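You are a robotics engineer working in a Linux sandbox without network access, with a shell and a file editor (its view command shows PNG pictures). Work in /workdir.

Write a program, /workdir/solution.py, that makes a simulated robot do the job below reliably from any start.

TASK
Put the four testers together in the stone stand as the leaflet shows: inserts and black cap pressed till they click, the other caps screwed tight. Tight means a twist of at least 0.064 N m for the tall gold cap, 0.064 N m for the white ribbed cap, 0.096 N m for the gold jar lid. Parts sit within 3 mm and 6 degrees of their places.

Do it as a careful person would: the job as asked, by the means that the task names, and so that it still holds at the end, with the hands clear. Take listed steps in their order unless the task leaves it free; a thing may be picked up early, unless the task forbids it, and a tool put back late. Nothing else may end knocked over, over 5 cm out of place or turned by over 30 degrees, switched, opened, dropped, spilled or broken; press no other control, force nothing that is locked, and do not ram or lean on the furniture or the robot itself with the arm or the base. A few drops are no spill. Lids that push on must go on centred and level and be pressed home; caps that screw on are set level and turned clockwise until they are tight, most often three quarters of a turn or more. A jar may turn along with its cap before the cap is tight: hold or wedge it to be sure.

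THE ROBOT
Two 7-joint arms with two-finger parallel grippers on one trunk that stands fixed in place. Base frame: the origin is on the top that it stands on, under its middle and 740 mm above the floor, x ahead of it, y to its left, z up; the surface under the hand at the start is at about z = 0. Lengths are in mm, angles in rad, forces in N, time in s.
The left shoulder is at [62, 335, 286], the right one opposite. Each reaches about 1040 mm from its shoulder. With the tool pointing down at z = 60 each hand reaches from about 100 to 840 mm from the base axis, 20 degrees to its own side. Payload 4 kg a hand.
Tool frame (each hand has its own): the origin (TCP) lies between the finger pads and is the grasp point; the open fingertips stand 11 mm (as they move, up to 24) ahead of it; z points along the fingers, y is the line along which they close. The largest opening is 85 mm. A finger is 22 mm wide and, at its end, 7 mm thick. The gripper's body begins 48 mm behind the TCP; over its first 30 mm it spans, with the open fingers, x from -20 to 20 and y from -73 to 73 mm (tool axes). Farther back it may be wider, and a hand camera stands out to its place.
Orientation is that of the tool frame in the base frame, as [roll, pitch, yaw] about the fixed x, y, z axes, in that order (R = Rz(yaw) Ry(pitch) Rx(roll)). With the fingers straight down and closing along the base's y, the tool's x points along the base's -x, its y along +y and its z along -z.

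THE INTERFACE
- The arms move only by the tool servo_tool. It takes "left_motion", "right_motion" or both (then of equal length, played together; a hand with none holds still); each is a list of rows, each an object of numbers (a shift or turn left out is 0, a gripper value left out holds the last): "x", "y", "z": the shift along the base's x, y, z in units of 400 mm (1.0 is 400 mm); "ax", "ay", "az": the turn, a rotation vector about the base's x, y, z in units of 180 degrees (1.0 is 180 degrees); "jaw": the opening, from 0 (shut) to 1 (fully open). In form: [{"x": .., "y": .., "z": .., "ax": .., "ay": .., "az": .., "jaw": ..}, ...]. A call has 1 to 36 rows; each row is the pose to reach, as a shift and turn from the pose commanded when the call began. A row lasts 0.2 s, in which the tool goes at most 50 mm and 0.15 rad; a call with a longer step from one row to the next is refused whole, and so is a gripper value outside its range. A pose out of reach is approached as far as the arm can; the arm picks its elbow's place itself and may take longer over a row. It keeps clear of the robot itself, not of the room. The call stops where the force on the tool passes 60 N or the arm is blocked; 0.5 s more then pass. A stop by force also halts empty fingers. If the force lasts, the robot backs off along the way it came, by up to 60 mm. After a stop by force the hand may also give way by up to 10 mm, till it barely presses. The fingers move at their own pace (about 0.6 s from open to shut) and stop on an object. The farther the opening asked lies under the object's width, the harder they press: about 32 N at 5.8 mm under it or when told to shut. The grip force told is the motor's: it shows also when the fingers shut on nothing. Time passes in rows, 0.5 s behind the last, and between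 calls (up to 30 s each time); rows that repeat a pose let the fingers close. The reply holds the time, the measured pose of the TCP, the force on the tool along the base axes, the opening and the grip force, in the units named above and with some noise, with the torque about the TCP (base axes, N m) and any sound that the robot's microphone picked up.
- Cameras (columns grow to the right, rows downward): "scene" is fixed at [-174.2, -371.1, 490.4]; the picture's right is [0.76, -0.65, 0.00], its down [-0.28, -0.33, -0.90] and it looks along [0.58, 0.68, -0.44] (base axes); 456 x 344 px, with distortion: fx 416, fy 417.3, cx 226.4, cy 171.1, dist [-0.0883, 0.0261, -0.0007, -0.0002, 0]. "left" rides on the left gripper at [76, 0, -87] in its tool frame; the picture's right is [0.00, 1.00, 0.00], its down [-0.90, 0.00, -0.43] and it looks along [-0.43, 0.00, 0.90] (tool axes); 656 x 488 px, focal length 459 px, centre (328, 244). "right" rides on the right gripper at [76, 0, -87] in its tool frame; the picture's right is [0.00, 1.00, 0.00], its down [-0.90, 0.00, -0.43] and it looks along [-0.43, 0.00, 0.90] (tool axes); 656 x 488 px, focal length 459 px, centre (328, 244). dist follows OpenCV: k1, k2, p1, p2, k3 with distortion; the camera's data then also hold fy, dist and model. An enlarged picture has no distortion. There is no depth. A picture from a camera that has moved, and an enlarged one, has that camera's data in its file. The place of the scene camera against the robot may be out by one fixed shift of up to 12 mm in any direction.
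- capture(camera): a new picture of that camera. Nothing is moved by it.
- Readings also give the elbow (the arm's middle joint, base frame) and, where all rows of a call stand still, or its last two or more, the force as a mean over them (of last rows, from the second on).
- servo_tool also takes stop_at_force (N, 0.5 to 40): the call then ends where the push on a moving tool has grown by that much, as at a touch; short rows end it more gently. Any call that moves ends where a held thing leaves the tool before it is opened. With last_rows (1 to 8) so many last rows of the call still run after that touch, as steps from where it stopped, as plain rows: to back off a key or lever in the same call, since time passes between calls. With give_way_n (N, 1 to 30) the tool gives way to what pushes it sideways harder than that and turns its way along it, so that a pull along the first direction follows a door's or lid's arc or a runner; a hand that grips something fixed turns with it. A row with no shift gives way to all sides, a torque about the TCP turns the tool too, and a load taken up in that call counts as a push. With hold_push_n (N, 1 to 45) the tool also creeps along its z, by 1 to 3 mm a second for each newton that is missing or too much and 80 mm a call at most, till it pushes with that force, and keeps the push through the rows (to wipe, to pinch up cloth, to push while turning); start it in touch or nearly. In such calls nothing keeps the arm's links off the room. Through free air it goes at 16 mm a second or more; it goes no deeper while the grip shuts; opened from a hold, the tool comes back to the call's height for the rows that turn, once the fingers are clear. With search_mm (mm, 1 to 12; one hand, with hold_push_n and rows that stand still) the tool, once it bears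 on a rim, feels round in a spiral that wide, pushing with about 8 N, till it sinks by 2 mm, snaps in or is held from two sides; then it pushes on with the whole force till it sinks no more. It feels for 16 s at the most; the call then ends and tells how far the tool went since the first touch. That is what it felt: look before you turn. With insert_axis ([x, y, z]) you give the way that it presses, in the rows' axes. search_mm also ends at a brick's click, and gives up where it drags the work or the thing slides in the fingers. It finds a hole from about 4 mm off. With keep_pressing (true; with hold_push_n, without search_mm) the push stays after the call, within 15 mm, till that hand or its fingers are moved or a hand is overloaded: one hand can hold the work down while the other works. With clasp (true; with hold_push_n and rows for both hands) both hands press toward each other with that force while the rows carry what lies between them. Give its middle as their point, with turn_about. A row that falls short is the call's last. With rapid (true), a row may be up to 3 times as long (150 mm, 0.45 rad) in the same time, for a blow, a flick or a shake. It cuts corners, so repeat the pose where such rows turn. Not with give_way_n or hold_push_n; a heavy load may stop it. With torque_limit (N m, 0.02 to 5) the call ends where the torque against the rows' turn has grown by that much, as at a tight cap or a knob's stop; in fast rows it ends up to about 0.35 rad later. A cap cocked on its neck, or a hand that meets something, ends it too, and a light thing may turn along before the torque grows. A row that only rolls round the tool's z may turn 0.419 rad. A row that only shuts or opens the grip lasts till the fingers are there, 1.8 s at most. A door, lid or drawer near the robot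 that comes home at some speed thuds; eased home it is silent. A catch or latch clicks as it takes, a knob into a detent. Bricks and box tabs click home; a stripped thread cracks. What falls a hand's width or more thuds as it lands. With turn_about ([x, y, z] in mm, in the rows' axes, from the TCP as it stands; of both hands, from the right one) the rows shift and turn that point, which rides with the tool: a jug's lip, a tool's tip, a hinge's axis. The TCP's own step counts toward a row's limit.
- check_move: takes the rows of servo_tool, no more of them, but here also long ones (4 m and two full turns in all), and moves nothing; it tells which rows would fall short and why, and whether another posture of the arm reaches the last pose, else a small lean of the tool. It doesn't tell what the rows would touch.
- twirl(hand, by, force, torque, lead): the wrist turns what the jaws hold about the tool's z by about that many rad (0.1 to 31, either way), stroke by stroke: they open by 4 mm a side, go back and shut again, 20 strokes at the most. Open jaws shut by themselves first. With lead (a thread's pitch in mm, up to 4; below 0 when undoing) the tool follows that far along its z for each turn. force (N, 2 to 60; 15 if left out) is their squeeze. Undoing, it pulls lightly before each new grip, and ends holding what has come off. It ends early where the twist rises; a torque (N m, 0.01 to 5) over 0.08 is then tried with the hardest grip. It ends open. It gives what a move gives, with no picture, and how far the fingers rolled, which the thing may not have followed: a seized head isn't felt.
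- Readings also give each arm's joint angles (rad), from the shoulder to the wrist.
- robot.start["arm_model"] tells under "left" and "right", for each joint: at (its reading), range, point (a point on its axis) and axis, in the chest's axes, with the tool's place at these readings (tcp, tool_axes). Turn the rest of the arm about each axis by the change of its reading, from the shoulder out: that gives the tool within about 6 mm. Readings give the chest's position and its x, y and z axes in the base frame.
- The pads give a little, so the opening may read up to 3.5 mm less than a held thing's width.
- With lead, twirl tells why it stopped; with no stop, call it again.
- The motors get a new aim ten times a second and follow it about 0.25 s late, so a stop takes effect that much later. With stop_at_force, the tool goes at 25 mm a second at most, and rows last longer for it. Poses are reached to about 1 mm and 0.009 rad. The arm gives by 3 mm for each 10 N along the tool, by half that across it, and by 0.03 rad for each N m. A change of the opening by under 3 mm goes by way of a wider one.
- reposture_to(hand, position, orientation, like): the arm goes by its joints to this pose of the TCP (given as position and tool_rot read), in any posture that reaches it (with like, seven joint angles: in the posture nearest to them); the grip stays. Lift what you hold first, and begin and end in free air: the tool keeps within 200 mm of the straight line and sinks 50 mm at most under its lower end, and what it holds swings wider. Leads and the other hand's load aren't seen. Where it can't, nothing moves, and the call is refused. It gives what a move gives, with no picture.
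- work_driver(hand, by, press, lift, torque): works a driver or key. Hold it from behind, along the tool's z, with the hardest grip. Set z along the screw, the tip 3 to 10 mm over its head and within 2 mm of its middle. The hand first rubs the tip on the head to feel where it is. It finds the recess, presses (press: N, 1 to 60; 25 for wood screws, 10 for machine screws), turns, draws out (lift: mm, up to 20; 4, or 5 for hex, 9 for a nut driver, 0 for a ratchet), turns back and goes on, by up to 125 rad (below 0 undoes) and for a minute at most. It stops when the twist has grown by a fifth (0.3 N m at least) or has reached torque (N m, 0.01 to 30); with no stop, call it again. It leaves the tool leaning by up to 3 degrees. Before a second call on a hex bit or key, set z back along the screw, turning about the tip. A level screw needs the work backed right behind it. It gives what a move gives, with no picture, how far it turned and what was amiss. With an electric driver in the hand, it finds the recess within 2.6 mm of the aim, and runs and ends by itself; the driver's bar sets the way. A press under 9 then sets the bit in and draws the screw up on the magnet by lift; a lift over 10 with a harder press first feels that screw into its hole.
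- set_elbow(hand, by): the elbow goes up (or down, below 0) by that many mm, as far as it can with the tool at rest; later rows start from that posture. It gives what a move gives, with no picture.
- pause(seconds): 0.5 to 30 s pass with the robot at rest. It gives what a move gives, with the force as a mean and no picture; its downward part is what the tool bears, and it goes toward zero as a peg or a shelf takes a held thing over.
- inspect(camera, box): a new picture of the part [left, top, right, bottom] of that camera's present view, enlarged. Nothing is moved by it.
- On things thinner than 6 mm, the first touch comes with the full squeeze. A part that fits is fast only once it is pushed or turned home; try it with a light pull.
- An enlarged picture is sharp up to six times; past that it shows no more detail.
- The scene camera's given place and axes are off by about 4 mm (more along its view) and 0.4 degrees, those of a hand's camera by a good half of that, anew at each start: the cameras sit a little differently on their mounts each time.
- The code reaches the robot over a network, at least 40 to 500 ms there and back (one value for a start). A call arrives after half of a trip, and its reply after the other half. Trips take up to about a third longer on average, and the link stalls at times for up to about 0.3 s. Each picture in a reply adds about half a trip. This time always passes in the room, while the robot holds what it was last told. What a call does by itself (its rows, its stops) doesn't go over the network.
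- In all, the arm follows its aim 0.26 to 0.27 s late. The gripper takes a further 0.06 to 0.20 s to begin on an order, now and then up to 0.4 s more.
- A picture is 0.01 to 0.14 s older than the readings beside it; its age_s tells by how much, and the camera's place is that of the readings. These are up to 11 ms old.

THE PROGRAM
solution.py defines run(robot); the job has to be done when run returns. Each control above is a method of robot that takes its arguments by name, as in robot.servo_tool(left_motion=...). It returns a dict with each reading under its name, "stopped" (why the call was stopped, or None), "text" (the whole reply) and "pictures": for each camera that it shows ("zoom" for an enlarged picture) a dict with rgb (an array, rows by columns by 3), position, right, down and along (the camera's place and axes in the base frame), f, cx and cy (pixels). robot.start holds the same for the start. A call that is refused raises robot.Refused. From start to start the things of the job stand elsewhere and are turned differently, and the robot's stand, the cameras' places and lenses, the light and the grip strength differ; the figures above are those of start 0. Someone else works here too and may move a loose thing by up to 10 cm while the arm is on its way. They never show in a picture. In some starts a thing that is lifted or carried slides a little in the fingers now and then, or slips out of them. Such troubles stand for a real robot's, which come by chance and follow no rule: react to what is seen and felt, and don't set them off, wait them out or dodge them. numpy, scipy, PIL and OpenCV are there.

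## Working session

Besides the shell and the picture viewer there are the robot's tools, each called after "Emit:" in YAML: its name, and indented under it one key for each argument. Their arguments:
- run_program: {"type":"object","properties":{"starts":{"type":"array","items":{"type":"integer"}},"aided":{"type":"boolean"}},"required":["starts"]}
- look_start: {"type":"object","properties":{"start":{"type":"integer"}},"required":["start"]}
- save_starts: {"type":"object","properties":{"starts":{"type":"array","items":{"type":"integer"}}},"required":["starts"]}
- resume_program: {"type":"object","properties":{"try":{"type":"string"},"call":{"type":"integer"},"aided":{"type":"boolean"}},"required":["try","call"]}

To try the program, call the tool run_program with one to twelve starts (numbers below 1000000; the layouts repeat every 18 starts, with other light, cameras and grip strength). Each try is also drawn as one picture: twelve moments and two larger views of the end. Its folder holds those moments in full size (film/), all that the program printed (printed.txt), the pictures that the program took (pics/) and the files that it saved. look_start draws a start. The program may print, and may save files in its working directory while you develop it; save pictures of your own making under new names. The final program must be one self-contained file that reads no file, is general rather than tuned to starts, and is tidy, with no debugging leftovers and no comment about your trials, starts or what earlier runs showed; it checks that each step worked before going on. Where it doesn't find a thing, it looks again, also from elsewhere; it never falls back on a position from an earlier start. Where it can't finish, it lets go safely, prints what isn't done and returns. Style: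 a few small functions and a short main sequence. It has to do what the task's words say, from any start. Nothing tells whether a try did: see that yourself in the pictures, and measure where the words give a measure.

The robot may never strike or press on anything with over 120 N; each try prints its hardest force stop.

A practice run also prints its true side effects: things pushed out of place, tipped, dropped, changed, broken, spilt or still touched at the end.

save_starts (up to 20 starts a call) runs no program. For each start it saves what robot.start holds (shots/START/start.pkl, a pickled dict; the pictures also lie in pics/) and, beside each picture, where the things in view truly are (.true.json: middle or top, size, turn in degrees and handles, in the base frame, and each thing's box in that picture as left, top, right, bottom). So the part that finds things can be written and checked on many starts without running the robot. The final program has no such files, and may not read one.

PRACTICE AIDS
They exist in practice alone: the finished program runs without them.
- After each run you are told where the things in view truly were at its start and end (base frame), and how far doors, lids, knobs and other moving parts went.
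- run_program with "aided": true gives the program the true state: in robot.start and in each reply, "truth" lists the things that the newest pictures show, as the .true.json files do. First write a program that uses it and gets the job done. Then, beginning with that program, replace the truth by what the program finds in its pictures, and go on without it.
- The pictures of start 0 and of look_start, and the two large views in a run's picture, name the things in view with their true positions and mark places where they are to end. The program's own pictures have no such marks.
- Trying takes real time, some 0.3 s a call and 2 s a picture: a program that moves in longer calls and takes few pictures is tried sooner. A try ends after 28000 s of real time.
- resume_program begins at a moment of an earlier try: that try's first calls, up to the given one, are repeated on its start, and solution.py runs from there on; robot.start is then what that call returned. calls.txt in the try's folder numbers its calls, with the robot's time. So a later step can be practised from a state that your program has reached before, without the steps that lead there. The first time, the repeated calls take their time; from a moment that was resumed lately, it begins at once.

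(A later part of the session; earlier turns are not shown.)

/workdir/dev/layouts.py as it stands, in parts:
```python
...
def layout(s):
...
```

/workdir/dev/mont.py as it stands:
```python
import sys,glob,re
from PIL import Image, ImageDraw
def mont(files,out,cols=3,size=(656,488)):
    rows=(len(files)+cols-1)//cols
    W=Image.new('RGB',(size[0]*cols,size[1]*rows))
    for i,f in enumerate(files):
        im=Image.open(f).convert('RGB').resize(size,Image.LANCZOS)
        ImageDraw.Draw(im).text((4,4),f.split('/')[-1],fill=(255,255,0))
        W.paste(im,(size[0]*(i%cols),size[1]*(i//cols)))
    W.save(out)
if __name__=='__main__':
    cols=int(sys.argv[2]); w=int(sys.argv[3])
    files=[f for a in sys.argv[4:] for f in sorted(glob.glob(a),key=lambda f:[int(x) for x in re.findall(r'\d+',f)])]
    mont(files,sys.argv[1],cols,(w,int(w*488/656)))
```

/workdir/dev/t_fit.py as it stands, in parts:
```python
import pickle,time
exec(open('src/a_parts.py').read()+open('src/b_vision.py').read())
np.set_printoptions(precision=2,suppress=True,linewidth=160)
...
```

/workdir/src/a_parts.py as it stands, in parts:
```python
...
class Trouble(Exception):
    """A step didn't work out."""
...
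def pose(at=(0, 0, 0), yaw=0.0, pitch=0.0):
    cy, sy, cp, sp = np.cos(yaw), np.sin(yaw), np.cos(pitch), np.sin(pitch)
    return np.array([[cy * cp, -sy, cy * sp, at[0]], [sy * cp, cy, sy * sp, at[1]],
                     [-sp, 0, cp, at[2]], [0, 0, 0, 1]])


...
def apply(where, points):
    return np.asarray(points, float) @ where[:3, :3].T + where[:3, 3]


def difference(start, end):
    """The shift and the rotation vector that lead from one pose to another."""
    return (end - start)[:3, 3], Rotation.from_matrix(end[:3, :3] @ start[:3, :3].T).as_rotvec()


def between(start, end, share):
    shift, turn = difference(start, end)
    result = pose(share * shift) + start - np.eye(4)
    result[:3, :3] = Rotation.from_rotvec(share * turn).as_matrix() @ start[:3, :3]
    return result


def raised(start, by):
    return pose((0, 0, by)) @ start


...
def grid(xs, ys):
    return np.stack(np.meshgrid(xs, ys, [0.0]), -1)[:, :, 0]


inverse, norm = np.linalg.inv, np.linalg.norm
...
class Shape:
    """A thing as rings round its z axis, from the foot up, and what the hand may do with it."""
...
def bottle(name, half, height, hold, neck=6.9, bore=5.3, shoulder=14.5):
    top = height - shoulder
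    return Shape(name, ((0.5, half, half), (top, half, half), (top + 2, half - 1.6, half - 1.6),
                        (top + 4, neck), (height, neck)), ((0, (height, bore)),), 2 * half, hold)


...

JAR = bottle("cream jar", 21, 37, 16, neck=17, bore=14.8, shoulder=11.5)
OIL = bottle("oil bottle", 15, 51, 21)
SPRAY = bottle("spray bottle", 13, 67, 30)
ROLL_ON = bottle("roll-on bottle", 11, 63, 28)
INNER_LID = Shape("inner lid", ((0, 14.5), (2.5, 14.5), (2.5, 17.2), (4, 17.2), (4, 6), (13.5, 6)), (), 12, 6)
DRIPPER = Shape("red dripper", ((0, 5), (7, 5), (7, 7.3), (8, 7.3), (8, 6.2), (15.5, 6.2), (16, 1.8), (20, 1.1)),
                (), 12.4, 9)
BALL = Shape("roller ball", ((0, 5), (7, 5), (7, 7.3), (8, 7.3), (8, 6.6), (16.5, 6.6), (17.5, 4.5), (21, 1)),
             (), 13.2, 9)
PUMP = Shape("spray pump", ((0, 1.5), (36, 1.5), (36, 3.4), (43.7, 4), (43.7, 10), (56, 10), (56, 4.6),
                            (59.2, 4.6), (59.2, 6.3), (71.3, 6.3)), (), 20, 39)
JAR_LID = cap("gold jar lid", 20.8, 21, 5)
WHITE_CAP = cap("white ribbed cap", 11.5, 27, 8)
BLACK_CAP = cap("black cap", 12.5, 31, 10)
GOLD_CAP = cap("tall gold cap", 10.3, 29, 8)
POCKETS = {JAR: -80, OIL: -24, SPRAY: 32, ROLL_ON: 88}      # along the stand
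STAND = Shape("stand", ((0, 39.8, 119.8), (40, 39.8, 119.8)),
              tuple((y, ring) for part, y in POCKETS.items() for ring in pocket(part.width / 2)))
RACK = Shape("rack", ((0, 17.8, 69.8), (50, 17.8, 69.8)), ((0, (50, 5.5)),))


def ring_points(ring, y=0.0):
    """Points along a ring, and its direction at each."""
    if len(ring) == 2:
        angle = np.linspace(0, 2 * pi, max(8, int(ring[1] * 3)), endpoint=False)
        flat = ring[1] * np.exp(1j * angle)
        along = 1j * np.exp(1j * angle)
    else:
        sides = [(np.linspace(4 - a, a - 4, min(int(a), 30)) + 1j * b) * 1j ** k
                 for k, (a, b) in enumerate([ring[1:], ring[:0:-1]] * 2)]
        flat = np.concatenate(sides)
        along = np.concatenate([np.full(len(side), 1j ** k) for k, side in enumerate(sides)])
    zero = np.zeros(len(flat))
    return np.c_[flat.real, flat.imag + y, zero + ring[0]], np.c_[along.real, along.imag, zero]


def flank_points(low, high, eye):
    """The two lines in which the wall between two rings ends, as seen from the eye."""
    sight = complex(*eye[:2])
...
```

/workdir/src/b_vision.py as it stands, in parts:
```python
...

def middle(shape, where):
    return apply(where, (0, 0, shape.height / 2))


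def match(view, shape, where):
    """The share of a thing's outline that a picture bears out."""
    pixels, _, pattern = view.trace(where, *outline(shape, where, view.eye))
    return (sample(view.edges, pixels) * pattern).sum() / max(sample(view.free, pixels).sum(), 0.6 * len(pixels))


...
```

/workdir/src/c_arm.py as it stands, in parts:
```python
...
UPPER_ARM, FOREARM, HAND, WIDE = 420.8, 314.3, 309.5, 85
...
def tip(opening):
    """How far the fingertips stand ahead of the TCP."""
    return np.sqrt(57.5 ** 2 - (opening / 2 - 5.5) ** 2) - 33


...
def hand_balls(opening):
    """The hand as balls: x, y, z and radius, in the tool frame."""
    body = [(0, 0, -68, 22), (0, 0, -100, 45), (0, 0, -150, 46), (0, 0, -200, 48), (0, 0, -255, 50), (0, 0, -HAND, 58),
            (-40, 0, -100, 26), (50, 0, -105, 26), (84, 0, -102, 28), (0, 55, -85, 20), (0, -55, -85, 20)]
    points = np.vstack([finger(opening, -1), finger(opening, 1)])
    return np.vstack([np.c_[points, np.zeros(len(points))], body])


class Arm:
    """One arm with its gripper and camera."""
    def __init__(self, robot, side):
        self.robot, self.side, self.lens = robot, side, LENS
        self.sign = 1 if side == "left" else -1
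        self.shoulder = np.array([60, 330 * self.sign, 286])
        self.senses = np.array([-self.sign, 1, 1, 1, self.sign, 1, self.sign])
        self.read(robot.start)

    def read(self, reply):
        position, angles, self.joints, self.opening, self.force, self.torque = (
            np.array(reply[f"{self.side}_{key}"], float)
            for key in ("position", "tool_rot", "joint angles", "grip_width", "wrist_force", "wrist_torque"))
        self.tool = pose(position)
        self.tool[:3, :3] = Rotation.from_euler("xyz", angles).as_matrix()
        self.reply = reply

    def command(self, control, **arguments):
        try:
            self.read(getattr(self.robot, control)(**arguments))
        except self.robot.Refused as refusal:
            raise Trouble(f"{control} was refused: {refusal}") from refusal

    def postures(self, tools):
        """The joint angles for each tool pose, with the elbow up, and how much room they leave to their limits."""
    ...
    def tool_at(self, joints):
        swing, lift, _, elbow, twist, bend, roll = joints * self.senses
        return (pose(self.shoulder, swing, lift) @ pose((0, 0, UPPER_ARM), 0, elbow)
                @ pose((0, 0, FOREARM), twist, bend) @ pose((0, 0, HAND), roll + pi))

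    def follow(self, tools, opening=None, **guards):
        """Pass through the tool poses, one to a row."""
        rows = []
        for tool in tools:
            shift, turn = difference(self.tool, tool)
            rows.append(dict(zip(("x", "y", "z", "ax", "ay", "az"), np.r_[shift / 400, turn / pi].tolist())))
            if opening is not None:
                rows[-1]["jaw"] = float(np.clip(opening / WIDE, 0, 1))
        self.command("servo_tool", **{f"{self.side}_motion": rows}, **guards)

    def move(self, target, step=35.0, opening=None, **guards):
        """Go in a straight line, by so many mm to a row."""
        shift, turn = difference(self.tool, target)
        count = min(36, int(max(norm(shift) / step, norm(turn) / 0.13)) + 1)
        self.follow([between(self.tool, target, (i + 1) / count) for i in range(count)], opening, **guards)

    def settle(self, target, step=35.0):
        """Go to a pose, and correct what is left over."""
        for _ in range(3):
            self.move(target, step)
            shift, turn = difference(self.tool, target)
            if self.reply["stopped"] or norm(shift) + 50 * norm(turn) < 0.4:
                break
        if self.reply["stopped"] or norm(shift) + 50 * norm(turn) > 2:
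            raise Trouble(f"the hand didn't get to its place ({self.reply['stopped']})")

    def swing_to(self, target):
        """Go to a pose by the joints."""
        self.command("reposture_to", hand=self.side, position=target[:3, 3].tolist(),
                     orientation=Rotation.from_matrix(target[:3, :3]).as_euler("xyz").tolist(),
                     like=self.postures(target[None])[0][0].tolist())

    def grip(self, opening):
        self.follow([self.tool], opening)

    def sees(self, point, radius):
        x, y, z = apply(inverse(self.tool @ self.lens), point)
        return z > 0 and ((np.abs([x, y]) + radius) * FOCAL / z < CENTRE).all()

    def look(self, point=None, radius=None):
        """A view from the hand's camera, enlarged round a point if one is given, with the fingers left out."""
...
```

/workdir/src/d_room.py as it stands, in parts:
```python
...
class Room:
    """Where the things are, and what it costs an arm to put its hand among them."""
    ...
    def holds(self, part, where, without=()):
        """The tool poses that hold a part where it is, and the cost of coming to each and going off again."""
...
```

Emit:
resume_program:
  try: "runs/008_start12"
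  call: 210
  aided: true

```text
start 12: the program ran to its end; ended at 643 s after 128 calls; force stops 0; side effects: none; picture: runs/009_start12/film.png
truly, at the start (base frame, mm): square roll-on bottle middle [420.0, 50.0, 32.0], turned -169.0 degrees; square spray bottle middle [361.0, 45.0, 34.0], turned -64.0 degrees; square oil bottle middle [480.0, 407.0, 26.0], turned -28.0 degrees; square cream jar middle [103.0, 113.0, 19.0], turned -73.0 degrees; roller ball middle [401.0, 213.0, 54.0], turned -90.0 degrees; tall gold cap middle [102.0, 248.0, 15.0], turned -30.0 degrees; spray pump middle [345.0, -39.0, 10.0], turned 137.0 degrees; black spray cap middle [182.0, -100.0, 16.0], turned 42.0 degrees; red dripper middle [401.0, 117.0, 53.0], turned -90.0 degrees; white ribbed cap middle [462.0, 281.0, 14.0], turned 150.0 degrees; inner lid middle [431.0, -97.0, 7.0], turned 85.0 degrees; gold jar lid middle [251.0, -62.0, 11.0], turned -150.0 degrees; stone tester stand middle [276.0, 130.0, 20.0], turned -90.0 degrees; brush cup middle [266.0, -180.0, 50.0], turned -85.0 degrees; teal t-shirt middle [445.0, 604.0, 18.0]; yellow basket middle [436.0, 605.0, 23.0], turned 90.0 degrees
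truly, at the end (base frame, mm): square roll-on bottle middle [276.0, 218.0, 56.0], turned -180.0 degrees; square spray bottle middle [276.0, 162.0, 58.0], turned -180.0 degrees; square oil bottle middle [276.0, 106.0, 50.0], turned -180.0 degrees; square cream jar middle [276.0, 50.0, 43.0], turned 1.0 degrees; roller ball middle [276.0, 218.0, 91.0], turned -30.0 degrees; tall gold cap middle [276.0, 218.0, 95.0], turned 95.0 degrees; black spray cap middle [276.0, 162.0, 96.0], turned 135.0 degrees; red dripper middle [325.0, 84.0, 7.0], turned 118.0 degrees; white ribbed cap middle [276.0, 106.0, 78.0], turned -178.0 degrees; gold jar lid middle [276.0, 50.0, 63.0], turned -28.0 degrees; stone tester stand middle [276.0, 130.0, 20.0], turned -90.0 degrees; tester leaflet middle [645.0, 141.0, 133.0], turned -91.0 degrees; right post wall middle [278.0, -385.0, 90.0], turned -90.0 degrees; folded teal t-shirt middle [181.0, 590.0, 31.0], turned -89.0 degrees; brush cup middle [266.0, -180.0, 50.0], turned -85.0 degrees; left post wall middle [278.0, -348.0, 90.0], turned -90.0 degrees
pause [ 0.5 -0.3  0. ]
(0, 0, 0) 1 0 [ 0.5 -0.3  0. ] [-0.6  2.   3. ]
(0, 0, 0) 1 0 [ 0.5 -0.3  0. ] [-0.6  2.   3. ]
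(0, 0, -95) 3 0 [-1.4  1.6 -0.5] [-0.6  4.   3. ]
pause [-1.   1.6 -0.3]
(0, 0, 0) 1 0 [-1.   1.6 -0.4] [-0.59  2.    2.  ]
(0, 0, 0) 1 3 [-1.   1.6 -0.4] [-0.59  2.    2.  ]
(1, 0, 0) 1 0 [-0.7  0.8 -0.4] [-0.59  2.    2.  ]
(1, 0, 0) 1 0 [-0.8  0.9 -0.5] [-0.6  2.   3. ]
(-1, 0, 0) 1 0 [-0.7  0.7 -0.7] [-0.59  2.    2.  ]
pause [-0.7  0.7 -0.7]
(0, 0.3, 0) 1 0 [-0.7  0.4 -0.7] [-0.6  2.   3. ]
(0, 0.3, 0) 1 0 [-0.7  0.1 -0.6] [-0.6  2.   3. ]
(0, 0, 95) 3 3 [-1.4 -1.3 -0.1] [-0.6  2.   3. ]
pause [-1.4 -1.3 -0.2]
(0, 0, -95) 15 0 [ 0.3  0.5 -0.4] [-0.6  2.   3. ]
pause [ 0.3  0.5 -0.1]
(0, 0, -10) 10 0 [-0.1  0.2  0.2] [-0.6  2.   3. ]
(0, 0, -10) 10 0 [0.2 0.  0.4] [-0.6  2.   3. ]
(0, 0, -10) 2 0 [-0.3 -0.1 -0.5] [-0.6  2.   3. ]
(0, 0, 0) 1 0 [-0.2 -0.1 -0.2] [-0.6  2.   3. ]
pause [-0.2 -0.1 -0.3]
```

```bash
cd /workdir; cut -c1-330 runs/009_start12/log.txt | awk '/stop_at|twirl|heard|^[^ ]/' | sed 's/the force on the tool changed by as much//; s/(left hand)//' | head -70; python3 dev/mont.py tmp/a.png 6 330 'runs/009_start12/*.jpg'
```

```text
  #31 servo_ 15 t=387.7 p=[276.3, 162.0, 121.8] F=[0.1, 0.0, -0.6] Tz=0.01 yaw=-0.002 w=12.4 g=33.9 {'stop_at_force': 4} stopped in row 4 :  heard: snap {'heard': 'snap', 'stopped in row 4 (left hand)': "the force on the tool changed by as much as was asked; the commanded pose n
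  #32 servo_ 15 t=389.8 p=[276.3, 161.1, 120.9] F=[0.0, -0.3, 0.9] Tz=0.0 yaw=-0.002 w=12.4 g=33.4 {'stop_at_force': 8} stopped in row 6 :  {'stopped in row 6 (left hand)': "the force on the tool changed by as much as was asked; the commanded pose now lies on the row's line, as 
  #33 servo_ 15 t=391.8 p=[276.6, 161.1, 120.9] F=[-0.5, 1.7, 1.4] Tz=-0.04 yaw=-0.002 w=12.4 g=33.8 {'stop_at_force': 14} stopped in row 6 :  {'stopped in row 6 (left hand)': "the force on the tool changed by as much as was asked; the commanded pose now lies on the row's line, 
  #34 servo_ 15 t=394.4 p=[277.1, 161.0, 121.2] F=[-0.5, -0.1, 2.1] Tz=0.0 yaw=-0.002 w=12.4 g=34.0 {'stop_at_force': 22} stopped in row 9 :  {'stopped in row 9 (left hand)': "the force on the tool changed by as much as was asked; the commanded pose now lies on the row's line, a
PICK gold jar lid 1.1 [251.   -62.    27.43] z=[-0. -0. -1.] yaw=60.0 [275.9   50.1   81.43] z=[ 0.  0. -1.] yaw=-90.0
seen [251.18 -62.14  -0.  ] z=[-0. -0.  1.] yaw=-150.0 [ 0.18 -0.14 -0.  ] 0.9362573018198516
inhand [-0.7   0.06  0.38  0.   -0.   -0.  ] 0.5828566731563024 0.8428562439459627
  #53 servo_ 20 t=430.7 p=[275.8, 50.6, 83.3] F=[1.4, 0.5, 0.2] Tz=0.01 yaw=-1.571 w=41.7 g=33.9 {'stop_at_force': 3} stopped in row 12 : the force on the tool changed by as muc {'stopped in row 12 (left hand)': " as was asked; the commanded pose now lies on the row's line, as f
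foot under top 5.300031705793721
inhand [-0.68  0.05  0.37  0.   -0.   -0.  ] 0.5167330310882124 0.8250255724837837
  #55 twirl 0 t=474.3 p=[275.7, 49.6, 80.9] F=[-0.2, 0.4, 0.7] Tz=0.02 yaw=-2.064 w=61.8 g=0.1 {'by': 12, 'force': 15, 'torque': 0.15, 'lead': 2.5} the twist at the wrist rose to the torque asked for heard: snap {'heard': 'snap', 'fingers rolled': 7.575, 'strokes': 5}
fingers rolled: 7.575
strokes: 5
stopped: the twist at the wrist rose to the torque asked for ['t: 474.3', 'left_position: [275.7, 49.6, 80.9]']
seated [275.68  49.59  53.3 ] z=[-0. -0.  1.] yaw=31.8 7.700332241022593
PICK white ribbed cap 0.9 [463.2  283.07  33.48] z=[-0.07 -0.12 -0.99] yaw=60.0 [275.9  103.71 101.48] z=[ 0.    0.14 -0.99] yaw=-90.0
seen [462.13 280.85   0.  ] z=[ 0. -0.  1.] yaw=150.0 [ 0.13 -0.15  0.  ] 0.8398856980977728
inhand [-0.85  0.08  0.11 -0.   -0.    0.  ] 0.08109297794323955 0.7272956852580187
  #76 servo_ 21 t=509.7 p=[275.6, 104.2, 101.7] F=[-0.1, -0.9, 0.9] Tz=0.0 yaw=-1.564 w=22.9 g=33.7 {'stop_at_force': 3} stopped in row 14 : the force on the tool changed by as muc {'stopped in row 14 (left hand)': " as was asked; the commanded pose now lies on the row's line, a
foot under top 6.708177397122057
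inhand [-0.71  0.06 -0.09  0.   -0.   -0.  ] 0.08293053554122543 0.7704672551308436
  #78 twirl 0 t=553.3 p=[275.6, 96.4, 102.6] F=[-1.0, 0.0, -0.5] Tz=-0.01 yaw=2.656 w=34.9 g=0.0 {'by': 12, 'force': 15, 'torque': 0.15, 'lead': 2.5} the twist at the wrist rose to the torque asked for {'fingers rolled': 9.093, 'strokes': 5}
s rolled: 9.093
strokes: 5
stopped: the twist at the wrist rose to the torque asked for ['t: 553.3', 'left_position: [275.6, 96.4, 102.6]']
seated [273.91 102.1   69.64] z=[ 0.12 -0.2   0.97] yaw=-118.6 5.360737447772124
PICK black cap 0.6 [ 182.   -100.     34.07] z=[ 0. -0. -1.] yaw=177.0 [275.9  162.1  118.07] z=[ 0.  0. -1.] yaw=-90.0
seen [ 182.72 -100.36   -0.  ] z=[ 0. -0.  1.] yaw=42.0 [ 0.72 -0.36 -0.  ] 0.8868669507074743
inhand [-0.6   0.08  0.41 -0.   -0.    0.  ] 0.5576240648343346 0.8188243154014548
  #98 servo_ 21 t=584.1 p=[274.8, 163.0, 127.9] F=[-0.3, 0.8, 0.2] Tz=-0.01 yaw=-1.576 w=24.2 g=34.1 {'stop_at_force': 3} stopped in row 14 : the force on the tool changed by as muc {'stopped in row 14 (left hand)': " as was asked; the commanded pose now lies on the row's line, 
foot under top -2.1010903328901804
inhand [-0.64  0.08  0.45 -0.   -0.    0.  ] 0.5277368543159138 0.8165771700662449
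  #100 servo_ 15 t=588.5 p=[275.7, 162.4, 116.7] F=[0.4, -0.4, 1.1] Tz=-0.01 yaw=-1.576 w=24.2 g=34.0 {'stop_at_force': 6} stopped in row 15 : the force on the tool changed by as muc {'stopped in row 15 (left hand)': " as was asked; the commanded pose now lies on the row's line,
  #101 servo_ 15 t=590.4 p=[276.0, 162.6, 115.3] F=[-0.2, -0.3, 1.2] Tz=-0.02 yaw=-1.576 w=24.2 g=34.0 {'stop_at_force': 10} stopped in row 5 :  heard: snap {'heard': 'snap', 'stopped in row 5 (left hand)': "the force on the tool changed by as much as was asked; the commanded po
  #102 servo_ 15 t=592.7 p=[276.2, 162.4, 115.2] F=[-1.2, 0.1, 0.1] Tz=0.0 yaw=-1.576 w=24.2 g=33.3 {'stop_at_force': 16} stopped in row 8 :  {'stopped in row 8 (left hand)': "the force on the tool changed by as much as was asked; the commanded pose now lies on the row's line, a
  #103 servo_ 15 t=595.8 p=[276.2, 162.4, 115.2] F=[-0.2, 0.3, 1.5] Tz=-0.02 yaw=-1.576 w=24.2 g=33.8 {'stop_at_force': 24} stopped in row 12 : the force on the tool changed by as muc {'stopped in row 12 (left hand)': " as was asked; the commanded pose now lies on the row's line
seated [276.18 161.78  80.4 ] z=[ 0. -0.  1.] yaw=134.7 10.598909667109837
PICK tall gold cap 3.9 [106.96 239.41  34.21] z=[-0.29  0.5  -0.82] yaw=-60.0 [278.47 227.68 114.21] z=[-0.15 -0.55 -0.82] yaw=75.0
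seen [102.12 248.14  -0.  ] z=[ 0. -0.  1.] yaw=-30.0 [ 0.12  0.14 -0.  ] 0.779393452377775
inhand [-0.61 -0.02 -0.27  0.   -0.   -0.  ] 0.02360804690838009 0.9241348195533486
  #123 servo_ 20 t=627.6 p=[277.7, 228.2, 114.3] F=[1.0, -0.6, 0.6] Tz=0.05 yaw=1.304 w=20.7 g=33.5 {'stop_at_force': 3} stopped in row 15 : the force on the tool changed by as muc {'stopped in row 15 (left hand)': " as was asked; the commanded pose now lies on the row's line, a
foot under top 6.880080931734653
inhand [-0.62 -0.01 -0.27  0.   -0.01 -0.  ] -0.06970084478636365 0.8416940036859094
  #125 twirl 0 t=639.3 p=[275.1, 227.5, 114.8] F=[0.0, 0.7, 0.2] Tz=0.02 yaw=1.098 w=32.0 g=0.1 {'by': 12, 'force': 15, 'torque': 0.15, 'lead': 2.5} the twist at the wrist rose to the torque asked for {'fingers rolled': 0.035, 'strokes': 2}
s rolled: 0.035
strokes: 2
stopped: the twist at the wrist rose to the torque asked for ['t: 639.3', 'left_position: [275.1, 227.5, 114.8]']
seated [273.59 217.55  80.67] z=[-0.07  0.03  1.  ] yaw=96.1 6.33413659691638
```

View /workdir/tmp/a.png

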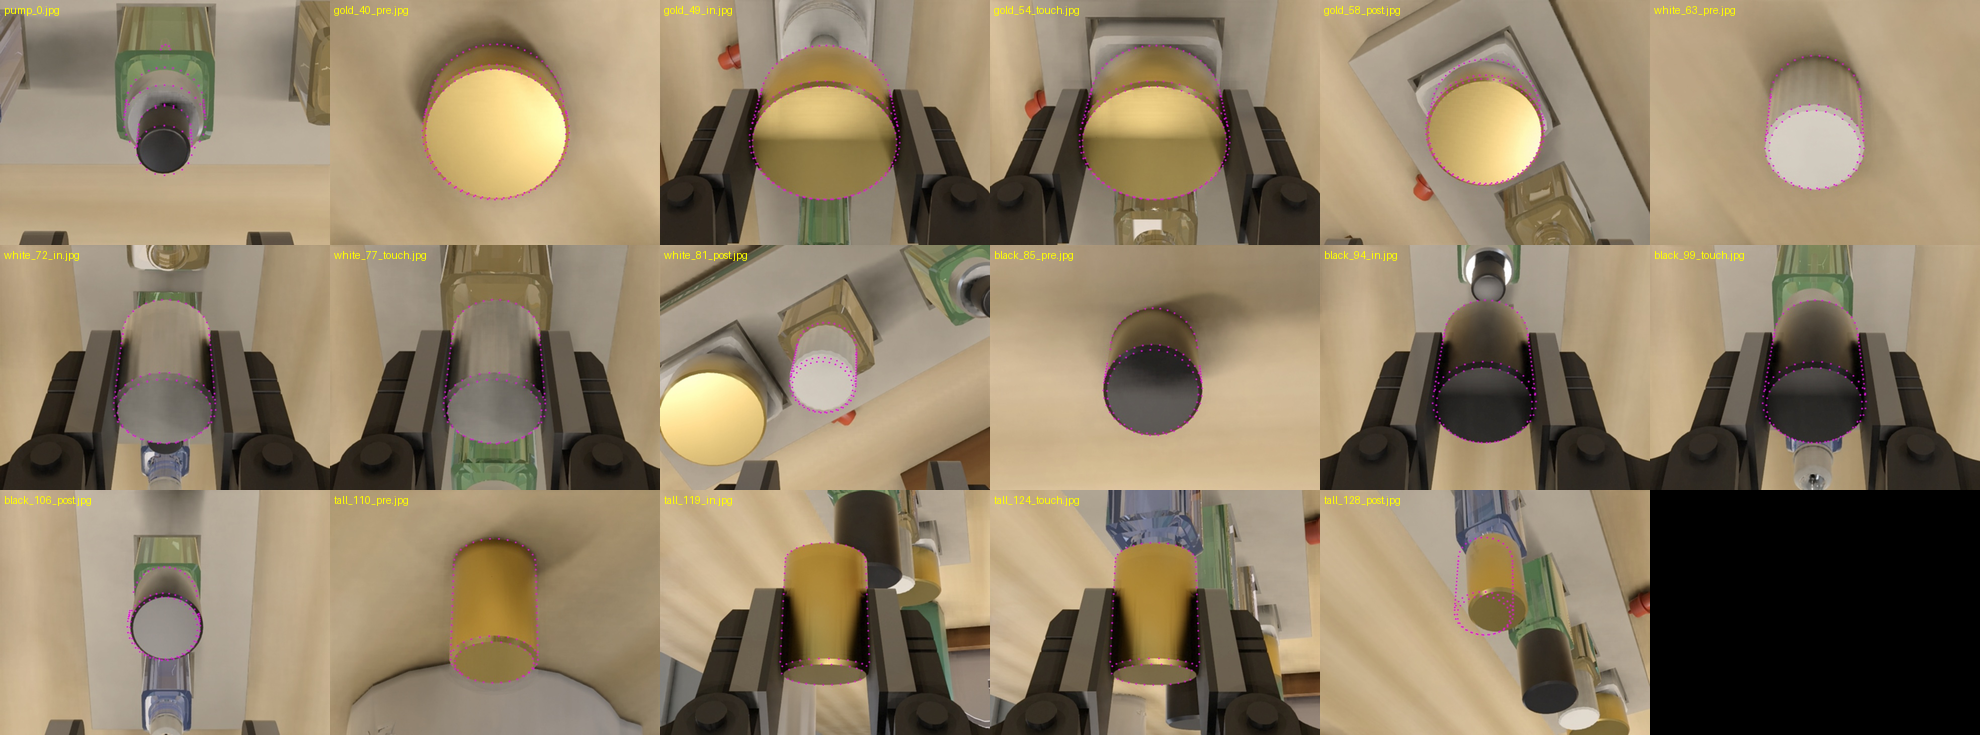

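```bash
cd /workdir; ls runs/009_start12/film runs/009_start12/pics | head -50 | tr '\n' ' '; head -3 runs/009_start12/calls.txt; sed -n '150,160p;209,212p' runs/009_start12/calls.txt; grep -n 'true' -l runs/009_start12/pics/* | head -3; python3 - <<'E'
import pickle
d=pickle.load(open('/workdir/runs/009_start12/shots.pkl','rb'))
for k in list(d)[:2]: print(k,[(t['name'],t.get('centre'),t.get('tilt')) for t in d[k][2]])
E
```

```text
runs/009_start12/film: 00_0s.png 01_50s.png 02_75s.png 03_100s.png 04_130s.png 05_165s.png 06_194s.png 07_241s.png 08_310s.png 09_385s.png 10_502s.png 11_643s.png  runs/009_start12/pics: 273_zoom.json 273_zoom.png 287_zoom.json 287_zoom.png 296_zoom.json 296_zoom.png 302_zoom.json 302_zoom.png 307_zoom.json 307_zoom.png 312_zoom.json 312_zoom.png 322_zoom.json 322_zoom.png 327_zoom.json 327_zoom.png 332_zoom.json 332_zoom.png 336_zoom.json 336_zoom.png 345_zoom.json 345_zoom.png 351_zoom.json 351_zoom.png 358_zoom.json 358_zoom.png 362_zoom.json 362_zoom.png 372_zoom.json 372_zoom.png 377_zoom.json 377_zoom.png 381_zoom.json 381_zoom.png 1 1.1 s servo_tool
2 17.5 s reposture_to
3 23.8 s reposture_to
150 236.2 s servo_tool
151 237.3 s servo_tool
152 238.3 s servo_tool
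153 241.1 s servo_tool
154 241.4 s inspect
155 244.2 s servo_tool
156 245.9 s servo_tool
157 247.5 s servo_tool
158 249.1 s servo_tool
159 250.5 s servo_tool
160 251.9 s servo_tool
209 332.8 s servo_tool
210 334.2 s servo_tool
211 341.1 s reposture_to
212 342.9 s pause
28 [('square roll-on bottle', [276.0, 218.0, 56.0], 0), ('square spray bottle', [276.0, 162.0, 58.0], 0), ('square oil bottle', [276.0, 106.0, 50.0], 0), ('square cream jar', [276.0, 50.0, 43.0], 0), ('roller ball', [276.0, 218.0, 91.0], 0), ('tall gold cap', [102.0, 248.0, 15.0], 0), ('spray pump', [276.0, 162.0, 74.0], 0), ('black spray cap', [182.0, -100.0, 16.0], 0), ('red dripper', [325.0, 84.0, 7.0], 98), ('white ribbed cap', [462.0, 281.0, 14.0], 0), ('inner lid', [276.0, 49.0, 65.0], 0), ('gold jar lid', [251.0, -62.0, 11.0], 0), ('stone tester stand', [276.0, 130.0, 20.0], 0), ('brush cup', [266.0, -180.0, 50.0], 0), ('tester leaflet', [645.0, 141.0, 133.0], 0), ('right post wall', [278.0, -385.0, 90.0], 0)]
40 [('square roll-on bottle', [276.0, 218.0, 56.0], 0), ('square spray bottle', [276.0, 162.0, 58.0], 0), ('square oil bottle', [276.0, 106.0, 50.0], 0), ('square cream jar', [276.0, 50.0, 43.0], 0), ('roller ball', [276.0, 218.0, 91.0], 0), ('tall gold cap', [102.0, 248.0, 15.0], 0), ('spray pump', [276.0, 162.0, 73.0], 0), ('black spray cap', [182.0, -100.0, 16.0], 0), ('red dripper', [325.0, 84.0, 7.0], 98), ('white ribbed cap', [462.0, 281.0, 14.0], 0), ('inner lid', [276.0, 49.0, 65.0], 0), ('gold jar lid', [251.0, -62.0, 11.0], 0), ('brush cup', [266.0, -180.0, 50.0], 0), ('sloping side wall', [278.0, -262.0, 52.0], 0), ('stone tester stand', [276.0, 130.0, 20.0], 0), ('sloping side wall', [278.0, -304.0, 52.0], 0)]
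```

View /workdir/runs/009_start12/film.png

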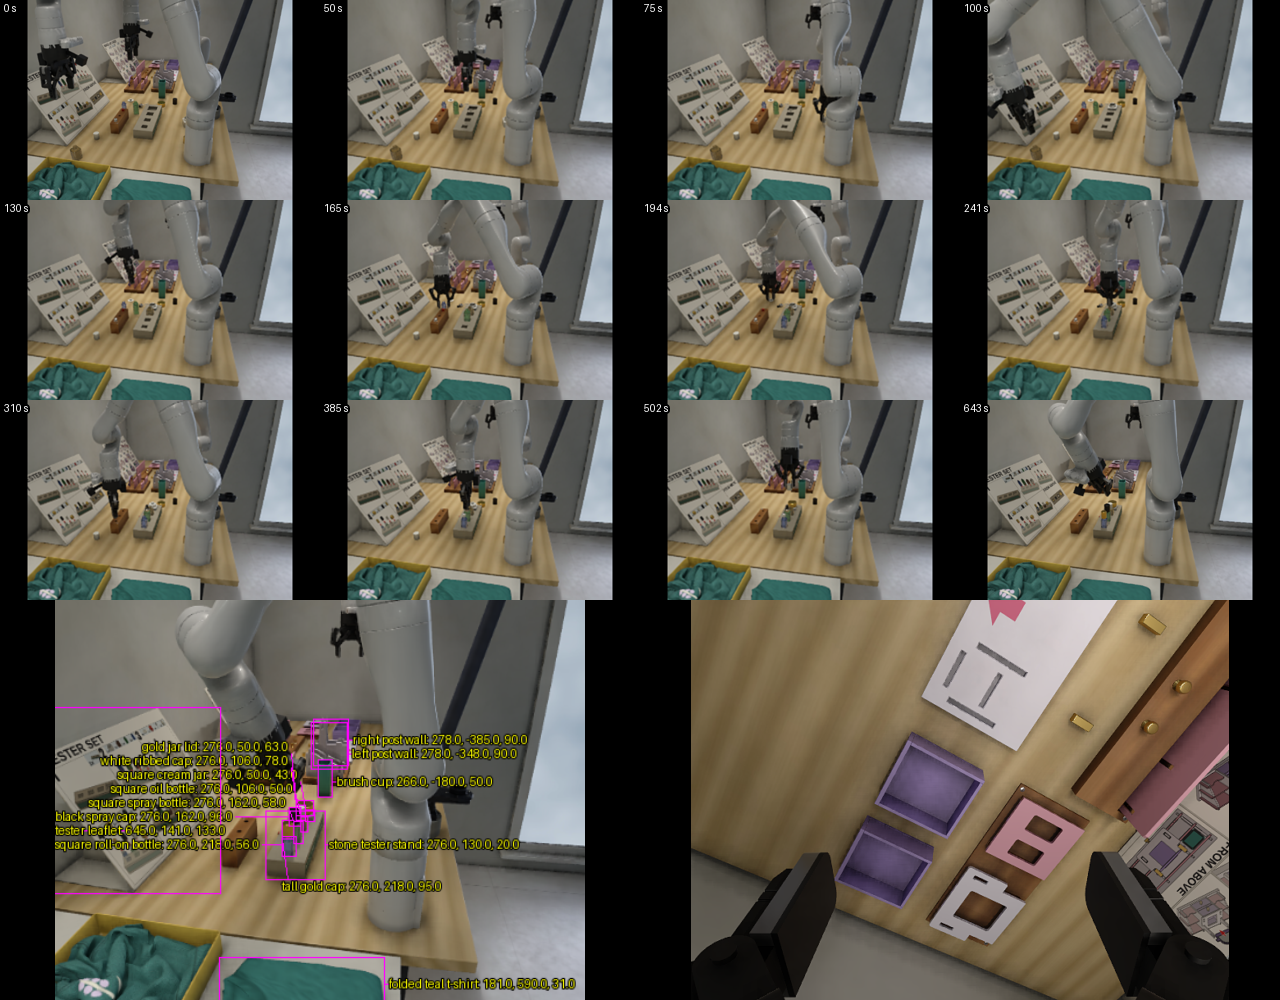

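```bash
cd /workdir; export OMP_NUM_THREADS=1; cat > dev/t_plan2.py <<'E'
import glob,time
exec(''.join(open(f).read() for f in sorted(glob.glob('src/[a-d]_*.py'))))
exec(open('dev/layouts.py').read())
np.set_printoptions(precision=0,suppress=True,linewidth=200)
class R: start=pickle.load(open('shots/0/start.pkl','rb'))
arm=Arm(R,'left')
LEANS=np.radians([25,35,45,55,65,75,85,-35,-45,-55,-65,-75])
print(np.degrees(LEANS))
for s in range(18):
    room=Room(arm); room.places=P=layout(s)
    if PUMP not in P: continue
    P[Shape('leaf',((0,2,210),(330,2,210)))]=P[STAND]@pose((271,0,0),0,.64)
    P[Shape('cup',((0,24,26),(100,24,26)))]=P[STAND]@pose((-10,-310,0))
    for b,y in POCKETS.items(): P[b]=P[STAND]@pose((0,y,24))
    del P[DRIPPER]; P.pop(INNER_LID,0)
    goal=P[STAND]@pose((0,32,38.5))
    a=room.holds(PUMP,P[PUMP])[1].min(1); b=room.holds(PUMP,goal,(SPRAY,))[1].min(1)
    print(s,middle(PUMP,P[PUMP])[:2],np.degrees(np.arctan2(*P[PUMP][1::-1,2])).round(),a,b if s in(0,1,2,3,4,5) else '')
E
python3 dev/t_plan2.py
```

```text
[ 25.  35.  45.  55.  65.  75.  85. -35. -45. -55. -65. -75.]
0 [289. 466.] 110.0 [inf inf inf inf  3.  2.  3. inf  4.  3.  3.  2.] [ 1.  2.  3.  4.  6. inf inf  2. inf inf inf inf]
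2 [348. 438.] 95.0 [inf inf inf inf inf inf inf inf inf inf inf inf] [ 1.  2.  3.  4.  6. inf inf  2.  3.  5.  8. inf]
3 [332. 242.] -168.0 [inf inf inf inf inf inf inf inf inf inf inf inf] [ 1.  2.  3.  4.  6. inf inf  2.  5. inf inf inf]
4 [162. 166.] -1.0 [inf inf inf inf inf inf inf inf inf inf inf  5.] [ 1.  2.  3.  4.  6. inf inf  2.  4. inf inf inf]
5 [157. 156.] 130.0 [inf inf inf inf inf inf inf inf inf inf inf inf] [ 1.  2.  3.  4.  6. inf inf  2.  4.  6. inf inf]
6 [197. 373.] 142.0 [inf inf inf inf inf inf inf inf inf inf inf inf] 
7 [457. -72.] 47.0 [inf inf  5.  3.  3.  2.  2. inf inf inf  3.  2.] 
8 [418. 136.] 66.0 [inf inf inf inf inf  4.  2. inf inf inf inf  4.] 
9 [396. 148.] -16.0 [inf inf inf inf inf inf inf inf inf  5.  3.  3.] 
10 [475.  16.] -78.0 [inf inf inf inf  3.  2.  2. inf inf inf  3.  2.] 
11 [177. 253.] -162.0 [inf inf inf inf inf inf inf inf inf inf inf inf] 
12 [345. -39.] 47.0 [inf  7.  5.  4.  3.  2.  2. inf  5.  4.  3.  2.] 
14 [468. 253.] 94.0 [inf  8.  7.  6. inf  6. inf inf  7.  5. inf  6.] 
15 [276. 308.] -20.0 [inf inf inf inf inf inf inf inf inf inf  5.  4.] 
16 [ 356. -142.] 22.0 [inf inf  4.  3.  3.  2.  2. inf  5.  3.  3.  2.] 
17 [390. 469.] 126.0 [inf inf inf  4.  3.  2.  2. inf  4.  3.  3.  2.] 
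```

```bash
cd /workdir; export OMP_NUM_THREADS=1
python3 - <<'E'
s=open('src/a_parts.py').read()
s=s.replace("(71.3, 6.3)), (), 20, 39)","(71.3, 6.3)), (), 20, 40)")
s=s.replace('''DRIPPER = Shape("red dripper", ((0, 5), (7, 5), (7, 7.3), (8, 7.3), (8, 6.2), (15.5, 6.2), (16, 1.8), (20, 1.1)),''','''DRIPPER = Shape("red dripper", ((0, 5), (7, 5), (7, 7.3), (8.2, 7.3), (8.2, 6.2), (16, 6.2), (16.3, 1.8), (20.4, 1.1)),''')
s=s.replace('''(8, 7.3), (8, 6.6), (16.5, 6.6), (17.5, 4.5), (21, 1)),''','''(8.2, 7.3), (8.2, 6.6), (16.5, 6.6), (18, 4.4), (21.5, 1)),''')
s=s.replace('''JAR = bottle("cream jar", 21, 37, 16,''','''JAR = bottle("cream jar", 21, 37, 18.5,''')
s=s.replace('''RACK = Shape("rack", ((0, 17.8, 69.8), (50, 17.8, 69.8)), ((0, (50, 5.5)),))
''','''RACK = Shape("rack", ((0, 17.8, 69.8), (50, 17.8, 69.8)), ((0, (50, 5.5)),))


@dataclass(frozen=True)
class Step:
    """A part, the tester it belongs to, and the heights of its foot as it meets that, rests on it and is home."""
    part: Shape
    tester: Shape
    meets: float
    rests: float
    home: float
    twist: float = 0.0      # N m to screw it on with; the other inserts and caps are pressed


STEPS = [Step(part, part, 40, 24, 24) for part in POCKETS] + [
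    Step(INNER_LID, JAR, 61, 58.3, 57.3), Step(DRIPPER, OIL, 75, 69, 68),
    Step(PUMP, SPRAY, 91, 38.5, 37.5), Step(BALL, ROLL_ON, 87, 81, 80),
    Step(JAR_LID, JAR, 62, 55.7, 52.5, 0.2), Step(WHITE_CAP, OIL, 85, 68.3, 64.5, 0.15),
    Step(BLACK_CAP, SPRAY, 109, 81.8, 80.4), Step(GOLD_CAP, ROLL_ON, 98, 80.1, 76.5, 0.15)]
''')
open('src/a_parts.py','w').write(s)

s=open('src/c_arm.py').read()
a=s.index('    def follow('); b=s.index('    def sees(')
s=s[:a]+'''    def follow(self, tools, opening=None, **guards):
        """Pass through the tool poses, one to a row; tell whether a guard ended the move."""
        rows = []
        for tool in tools:
            shift, turn = difference(self.aim, tool)
            rows.append(dict(zip(("x", "y", "z", "ax", "ay", "az"), np.r_[shift / 400, turn / pi].tolist())))
            if opening is not None:
                rows[-1]["jaw"] = float(np.clip(opening / WIDE, 0, 1))
        stopped = self.command("servo_tool", **{f"{self.side}_motion": rows}, **guards)
        short = norm(difference(self.tool, tools[-1])[0]) > 5
        self.aim = self.tool if stopped or short or "hold_push_n" in guards else tools[-1]
        if (stopped or short) and not guards:
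            raise Trouble(f"the hand didn't get to its place ({stopped or 'out of reach'})")
        return bool(stopped)

    def move(self, target, step=35.0, opening=None, **guards):
        """Go in a straight line, by so many mm to a row."""
        shift, turn = difference(self.aim, target)
        count = min(36, int(max(norm(shift) / step, norm(turn) / 0.13)) + 1)
        return self.follow([between(self.aim, target, (i + 1) / count) for i in range(count)], opening, **guards)

    def lower(self, depth, force, step=2.0):
        """Go straight down, but no farther than till something pushes back with the force."""
        start = self.aim
        touched = self.move(raised(start, -depth), step, stop_at_force=force)
        if touched:
            self.aim = raised(start, self.tool[2, 3] - start[2, 3])
        return touched

    def swing_to(self, target):
        """Go to a pose by the joints."""
        stopped = self.command("reposture_to", hand=self.side, position=target[:3, 3].tolist(),
                               orientation=Rotation.from_matrix(target[:3, :3]).as_euler("xyz").tolist(),
                               like=self.postures(target[None])[0][0].tolist())
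        self.aim = self.tool if stopped else target
        if stopped:
            raise Trouble(f"the arm didn't get to its place ({stopped})")

    def grip(self, opening):
        self.follow([self.aim], opening)

'''+s[b:]
s=s.replace('''        self.read(robot.start)
''','''        self.read(robot.start)
        self.aim, self.clicks = self.tool, 0
''')
s=s.replace('''        self.reply = reply
''','')
s=s.replace('''        try:
            self.read(getattr(self.robot, control)(**arguments))
        except self.robot.Refused as refusal:
            raise Trouble(f"{control} was refused: {refusal}") from refusal
''','''        """Use one of the robot's controls, and tell why it stopped early, if it did."""
        try:
            reply = getattr(self.robot, control)(**arguments)
        except self.robot.Refused as refusal:
            raise Trouble(f"{control} was refused: {refusal}") from refusal
        self.read(reply)
        self.clicks += "snap" in str(reply.get("heard"))
        return reply["stopped"]
''')
open('src/c_arm.py','w').write(s)
E
cat > src/d_room.py <<'E'
# ---------------------------------------------------------------- where the hand may go

ROBOT = [(Shape("arm base", ((0, 55), (200, 55), (200, 85), (370, 85))), pose((60, y, 0))) for y in (-330, 330)] + [
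    (Shape("mast foot", ((0, 52), (85, 52))), pose()),
    (Shape("mast bracket", ((0, 95, 27), (25, 95, 27))), pose((-25, 0, 85))),
    (Shape("mast", ((0, 25), (700, 25))), pose((0, 0, 100), 0, -0.26))]
LEANS = np.radians([0] + [side * lean for lean in (8, 16, *range(25, 136, 10)) for side in (1, -1)])
BACK = pose((0, 0, -95))        # from a grasp to the place from which the part is looked at
PLAY = 10                       # by which the fingers open wider than a part


def distance(shape, where, points):
    """How far points lie outside a thing."""
    x, y, z = np.moveaxis(apply(inverse(where), points), -1, 0)
    result = np.inf
    for low, high in zip(shape.rings, shape.rings[1:]):
        if high[0] > low[0]:
            across = (np.hypot((abs(x) - low[1]).clip(0), (abs(y) - low[2]).clip(0)) if len(low) == 3
                      else (np.hypot(x, y) - low[1]).clip(0))
            result = np.minimum(result, np.hypot(across, np.maximum(low[0] - z, z - high[0]).clip(0)))
    return result


def spread(poses, points):
    return np.einsum("nij,kj->nki", poses[:, :3, :3], points) + poses[:, None, :3, 3]


@lru_cache(None)
def grasps(part):
    """Tool poses in a part's own frame, by lean and by turn (clockwise from above)."""
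    turns = -np.arange(0, 2 * pi, pi / 2 if part.square else pi / 12)
    return np.array([[pose((0, 0, part.hold + 7 * np.cos(lean) + 11 * abs(np.sin(lean))), turn, pi - lean)
                      @ pose((0, 0, 7 - tip(part.width))) for turn in turns] for lean in LEANS])


def touch(part, held):
    """For each pose in the hand, along how many mm the pads bear on a part."""
    heights = [ring[0] for ring in part.rings if ring[1] == part.width / 2]
    x, _, z = spread(held, [(0, 0, height) for height in np.arange(heights[0], heights[-1])]).T
    return ((abs(x) < 10) & (z < tip(part.width) - 1.5) & (z > tip(part.width) - 36)).sum(0)


class Room:
    """Where the things are, and what it costs an arm to put its hand among them."""

    def __init__(self, arm):
        self.arm, self.places = arm, {}

    def gaps(self, tools, opening, without=()):
        """How far the hand stays from each thing, and from the table, at each tool pose."""
        balls = hand_balls(opening)
        points = spread(tools, balls[:, :3])
        things = ROBOT + [item for item in self.places.items() if item[0] not in without]
        return (np.array([distance(*thing, points) for thing in things] + [points[..., 2]]) - balls[:, 3]).min(2)

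    def cost(self, tools, opening, without=(), so_far=0.0):
        """What speaks against each tool pose: tight places, and joints near their limits."""
        room = self.arm.postures(tools)[1]
        cost = so_far + np.where(room > 0, np.exp(-room.clip(0) / 0.1), np.inf)
        left = cost < np.inf
        gaps = self.gaps(tools[left], opening, without)
        cost[left] += np.where(gaps > 1, 3 * np.exp(-gaps.clip(0) / 6), np.inf).sum(0)
        return cost

    def holds(self, part, where, floor=2.0):
        """The tool poses that hold a part where it is, with the fingers over a floor, and the cost of each."""
        every = where @ grasps(part)
        tools = every.reshape(-1, 4, 4)
        tools[:, 2, 3] += (floor - spread(tools, hand_balls(part.width + PLAY)[:48, :3])[..., 2].min(1)).clip(0)
        slope, bearing = np.arccos(-tools[:, 2, 2].clip(-1, 1)), touch(part, inverse(tools) @ where)
        cost = np.where((slope < 1.2) & (abs(tools[:, 2, 1]) < 0.27) & (bearing >= 3),
                        4 * slope ** 2 + 8 * abs(tools[:, 2, 1]) + 6 / bearing.clip(1), np.inf)
        for way in (tools, tools @ between(pose(), BACK, 0.3), tools @ BACK, raised(tools, 60)):
            cost = self.cost(way, part.width + PLAY, (part,), cost)
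        return every, cost.reshape(every.shape[:2])

    def free_spots(self, part):
        """Places on the bare table, well in reach, where a part may be put down for a new grasp."""
        spots = grid(np.arange(150, 500, 20), np.arange(-200, 700, 20) * self.arm.sign).reshape(-1, 3)
        things = ROBOT + [item for item in self.places.items() if item[0] is not part]
        room = np.min([distance(*thing, spots) for thing in things], axis=0)
        reach = norm(spots[:, :2] - self.arm.shoulder[:2], axis=1)
        merit = np.minimum(room, 110) - 0.2 * abs(reach - 400) - 1000 * (room < 60)
        for _ in range(3):
            spot = spots[merit.argmax()]
            if merit.max() < -500:
                return
            merit[norm(spots - spot, axis=1) < 100] = -np.inf
            if part is not PUMP:
                yield pose(spot, np.arctan2(*(spot - self.arm.shoulder)[1::-1]))
            for yaw in np.arange(0, 2 * pi, pi / 4):
                yield lying(part, spot, yaw)

    def plan(self, part, goal):
        """The first of the cheapest one or two moves that bring a part to its goal: a grasp, a place, a tool pose."""
        def link(start, end):
            total = start[1].min(1) + end[1].min(1) - 0.5 * np.sin(LEANS)
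            lean = total.argmin()
            return total[lean], start[0][lean, start[1][lean].argmin()], end[0][lean, end[1][lean].argmin()]

        first, last = self.holds(part, self.places[part]), self.holds(part, goal)
        cost, pick, put = link(first, last)
        plans = [(cost, pick, goal, put)]
        for spot in self.free_spots(part) if cost > 20 else ():
            stop = self.holds(part, spot)
            cost, pick, put = link(first, stop)
            plans.append((cost + link(stop, last)[0], pick, spot, put))
        best = min(plans, key=lambda plan: plan[0])
        if best[0] == np.inf:
            raise Trouble("there is no room for the hand")
        return best[1:]

    def travel(self, target):
        """Take the hand to a pose, over the tops of the things."""
        arm = self.arm
        for height in (190, 250, 320):
            ends = np.array([raised(tool, max(0, height - tool[2, 3])) for tool in (arm.aim, target)])
            joints, room = arm.postures(ends)
            way = np.array([arm.tool_at(step) for step in np.linspace(*joints, 17)[1:-1]])
            if room[1] > 0 and way[:, 2, 3].min() > 170 and self.gaps(way, WIDE).min() > 25:
                break
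        if ends[0, 2, 3] > arm.aim[2, 3] + 10:
            arm.move(ends[0])
        arm.swing_to(ends[1])
        if ends[1, 2, 3] > target[2, 3]:
            arm.move(target, 25)

    def face(self, point, offset, yaws=np.arange(0, 2 * pi, pi / 8)):
        """Take the hand to where it has an offset to a point, as upright as it can be."""
        arm, slopes = self.arm, LEANS[:11]
        tools = np.array([pose(point, yaw, pi - slope) @ offset for yaw in yaws for slope in slopes])
        cost = (self.cost(tools, WIDE) + 6 * np.tile(slopes, len(yaws)) ** 2
                + 0.3 * abs(arm.postures(tools)[0] - arm.joints).max(1))
        if cost.min() == np.inf:
            raise Trouble("a place is out of the hand's sight")
        self.travel(tools[cost.argmin()])


E
python3 - <<'E'
s=open('/workdir/src/b_vision.py').read()
s=s.replace('''def middle(shape, where):
    return apply(where, (0, 0, shape.height / 2))


''','')
open('/workdir/src/b_vision.py','w').write(s)
s=open('/workdir/src/a_parts.py').read()
s=s.replace('''def ring_points(''','''def middle(shape, where):
    return apply(where, (0, 0, shape.height / 2))


def lying(part, spot=(0, 0, 0), yaw=0.0):
    return pose((*spot[:2], part.width / 2), yaw, pi / 2) @ pose((0, 0, -part.height / 2))


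def ring_points(''')
open('/workdir/src/a_parts.py','w').write(s)
E
cat > dev/t_plan.py <<'E'
import glob,time
exec(''.join(open(f).read() for f in sorted(glob.glob('src/[a-d]_*.py'))))
exec(open('dev/layouts.py').read())
class R: start=pickle.load(open('shots/0/start.pkl','rb'))
arm=Arm(R,'left')
for s in range(18):
    room=Room(arm); room.places=P=layout(s); out=[]
    P[Shape('leaf',((0,2,210),(330,2,210)))]=P[STAND]@pose((271,0,0),0,.64)
    P[Shape('cup',((0,24,26),(100,24,26)))]=P[STAND]@pose((-10,-310,0))
    P[Shape('far',((0,300,100),(180,300,100)))]=P[STAND]@pose((0,-450,0))
    P[Shape('near',((0,300,100),(50,300,100)))]=P[STAND]@pose((0,430,0))
    t=time.time()
    for st in STEPS:
        p=st.part; goal=P[STAND]@pose((0,POCKETS[st.tester],st.rests))
        if p not in P: out.append('--'); P[p]=goal; continue
        o=''
        for k in range(3):
            try: a,g,e=room.plan(p,goal)
            except Trouble: o+='XXX'; break
            o+=f'{np.degrees(np.arccos(-a[2,2])):.0f}'+(f'/{np.degrees(np.arccos(-e[2,2])):.0f}' if p is PUMP else '')
            P[p]=g
            if g is goal: break
            o+='>'
        P[p]=goal; out.append(o)
    print(f'{s:2}',' '.join(out),' t',round(time.time()-t,1))
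E
python3 dev/t_plan.py
```

```text
 0 0 25 8 8 0 0 25/65 8 8 8 16 8  t 5.3
 1 55>0 8 8 8 0 0 -- 0 0 8 16 8  t 6.2
 2 8 8 0 8 0 0 16/5>45/45 0 25 16 0 8  t 7.6
 3 55 16 8 0 25 8 5/5>35/55 0 16 8 8 35  t 6.3
 4 0 16 35 16 0 0 16/5>25/65 8 0 8 8 8  t 7.4
 5 55 8 8 35 8 0 15/15>35/55 0 8 8 0 25  t 6.6
 6 0 8 8 8 0 0 35/35>35/55 0 0 8 0 8  t 7.2
 7 8 8 25 16 0 0 35/55 8 8 8 8 8  t 5.4
 8 8 35 16 8 0 0 5/5>35/55 8 8 25 8 8  t 6.6
 9 0 16 16 8 16 0 15/15>35/55 8 8 -- 8 8  t 6.6
10 0 8 -- 16 0 0 25/65 0 25 8 8 8  t 4.8
11 0 16 16 8 0 0 XXX 8 8 -- 8 8  t 6.1
12 8 0 8 8 0 0 45/45 0 0 8 0 35  t 5.0
13 XXX 8 16 16 8 0 -- 8 8 35 8 8  t 5.4
14 0 8 8 25 8 0 35/55 8 25 16 45 8  t 3.8
15 0 25 8 8 0 0 56/35 0 16 0 0 8  t 4.7
16 55>35 0 8 8 0 0 45/45 0 16 8 0 16  t 5.9
17 0 8 16 8 45 0 25/65 8 25 8 8 8  t 4.3
```

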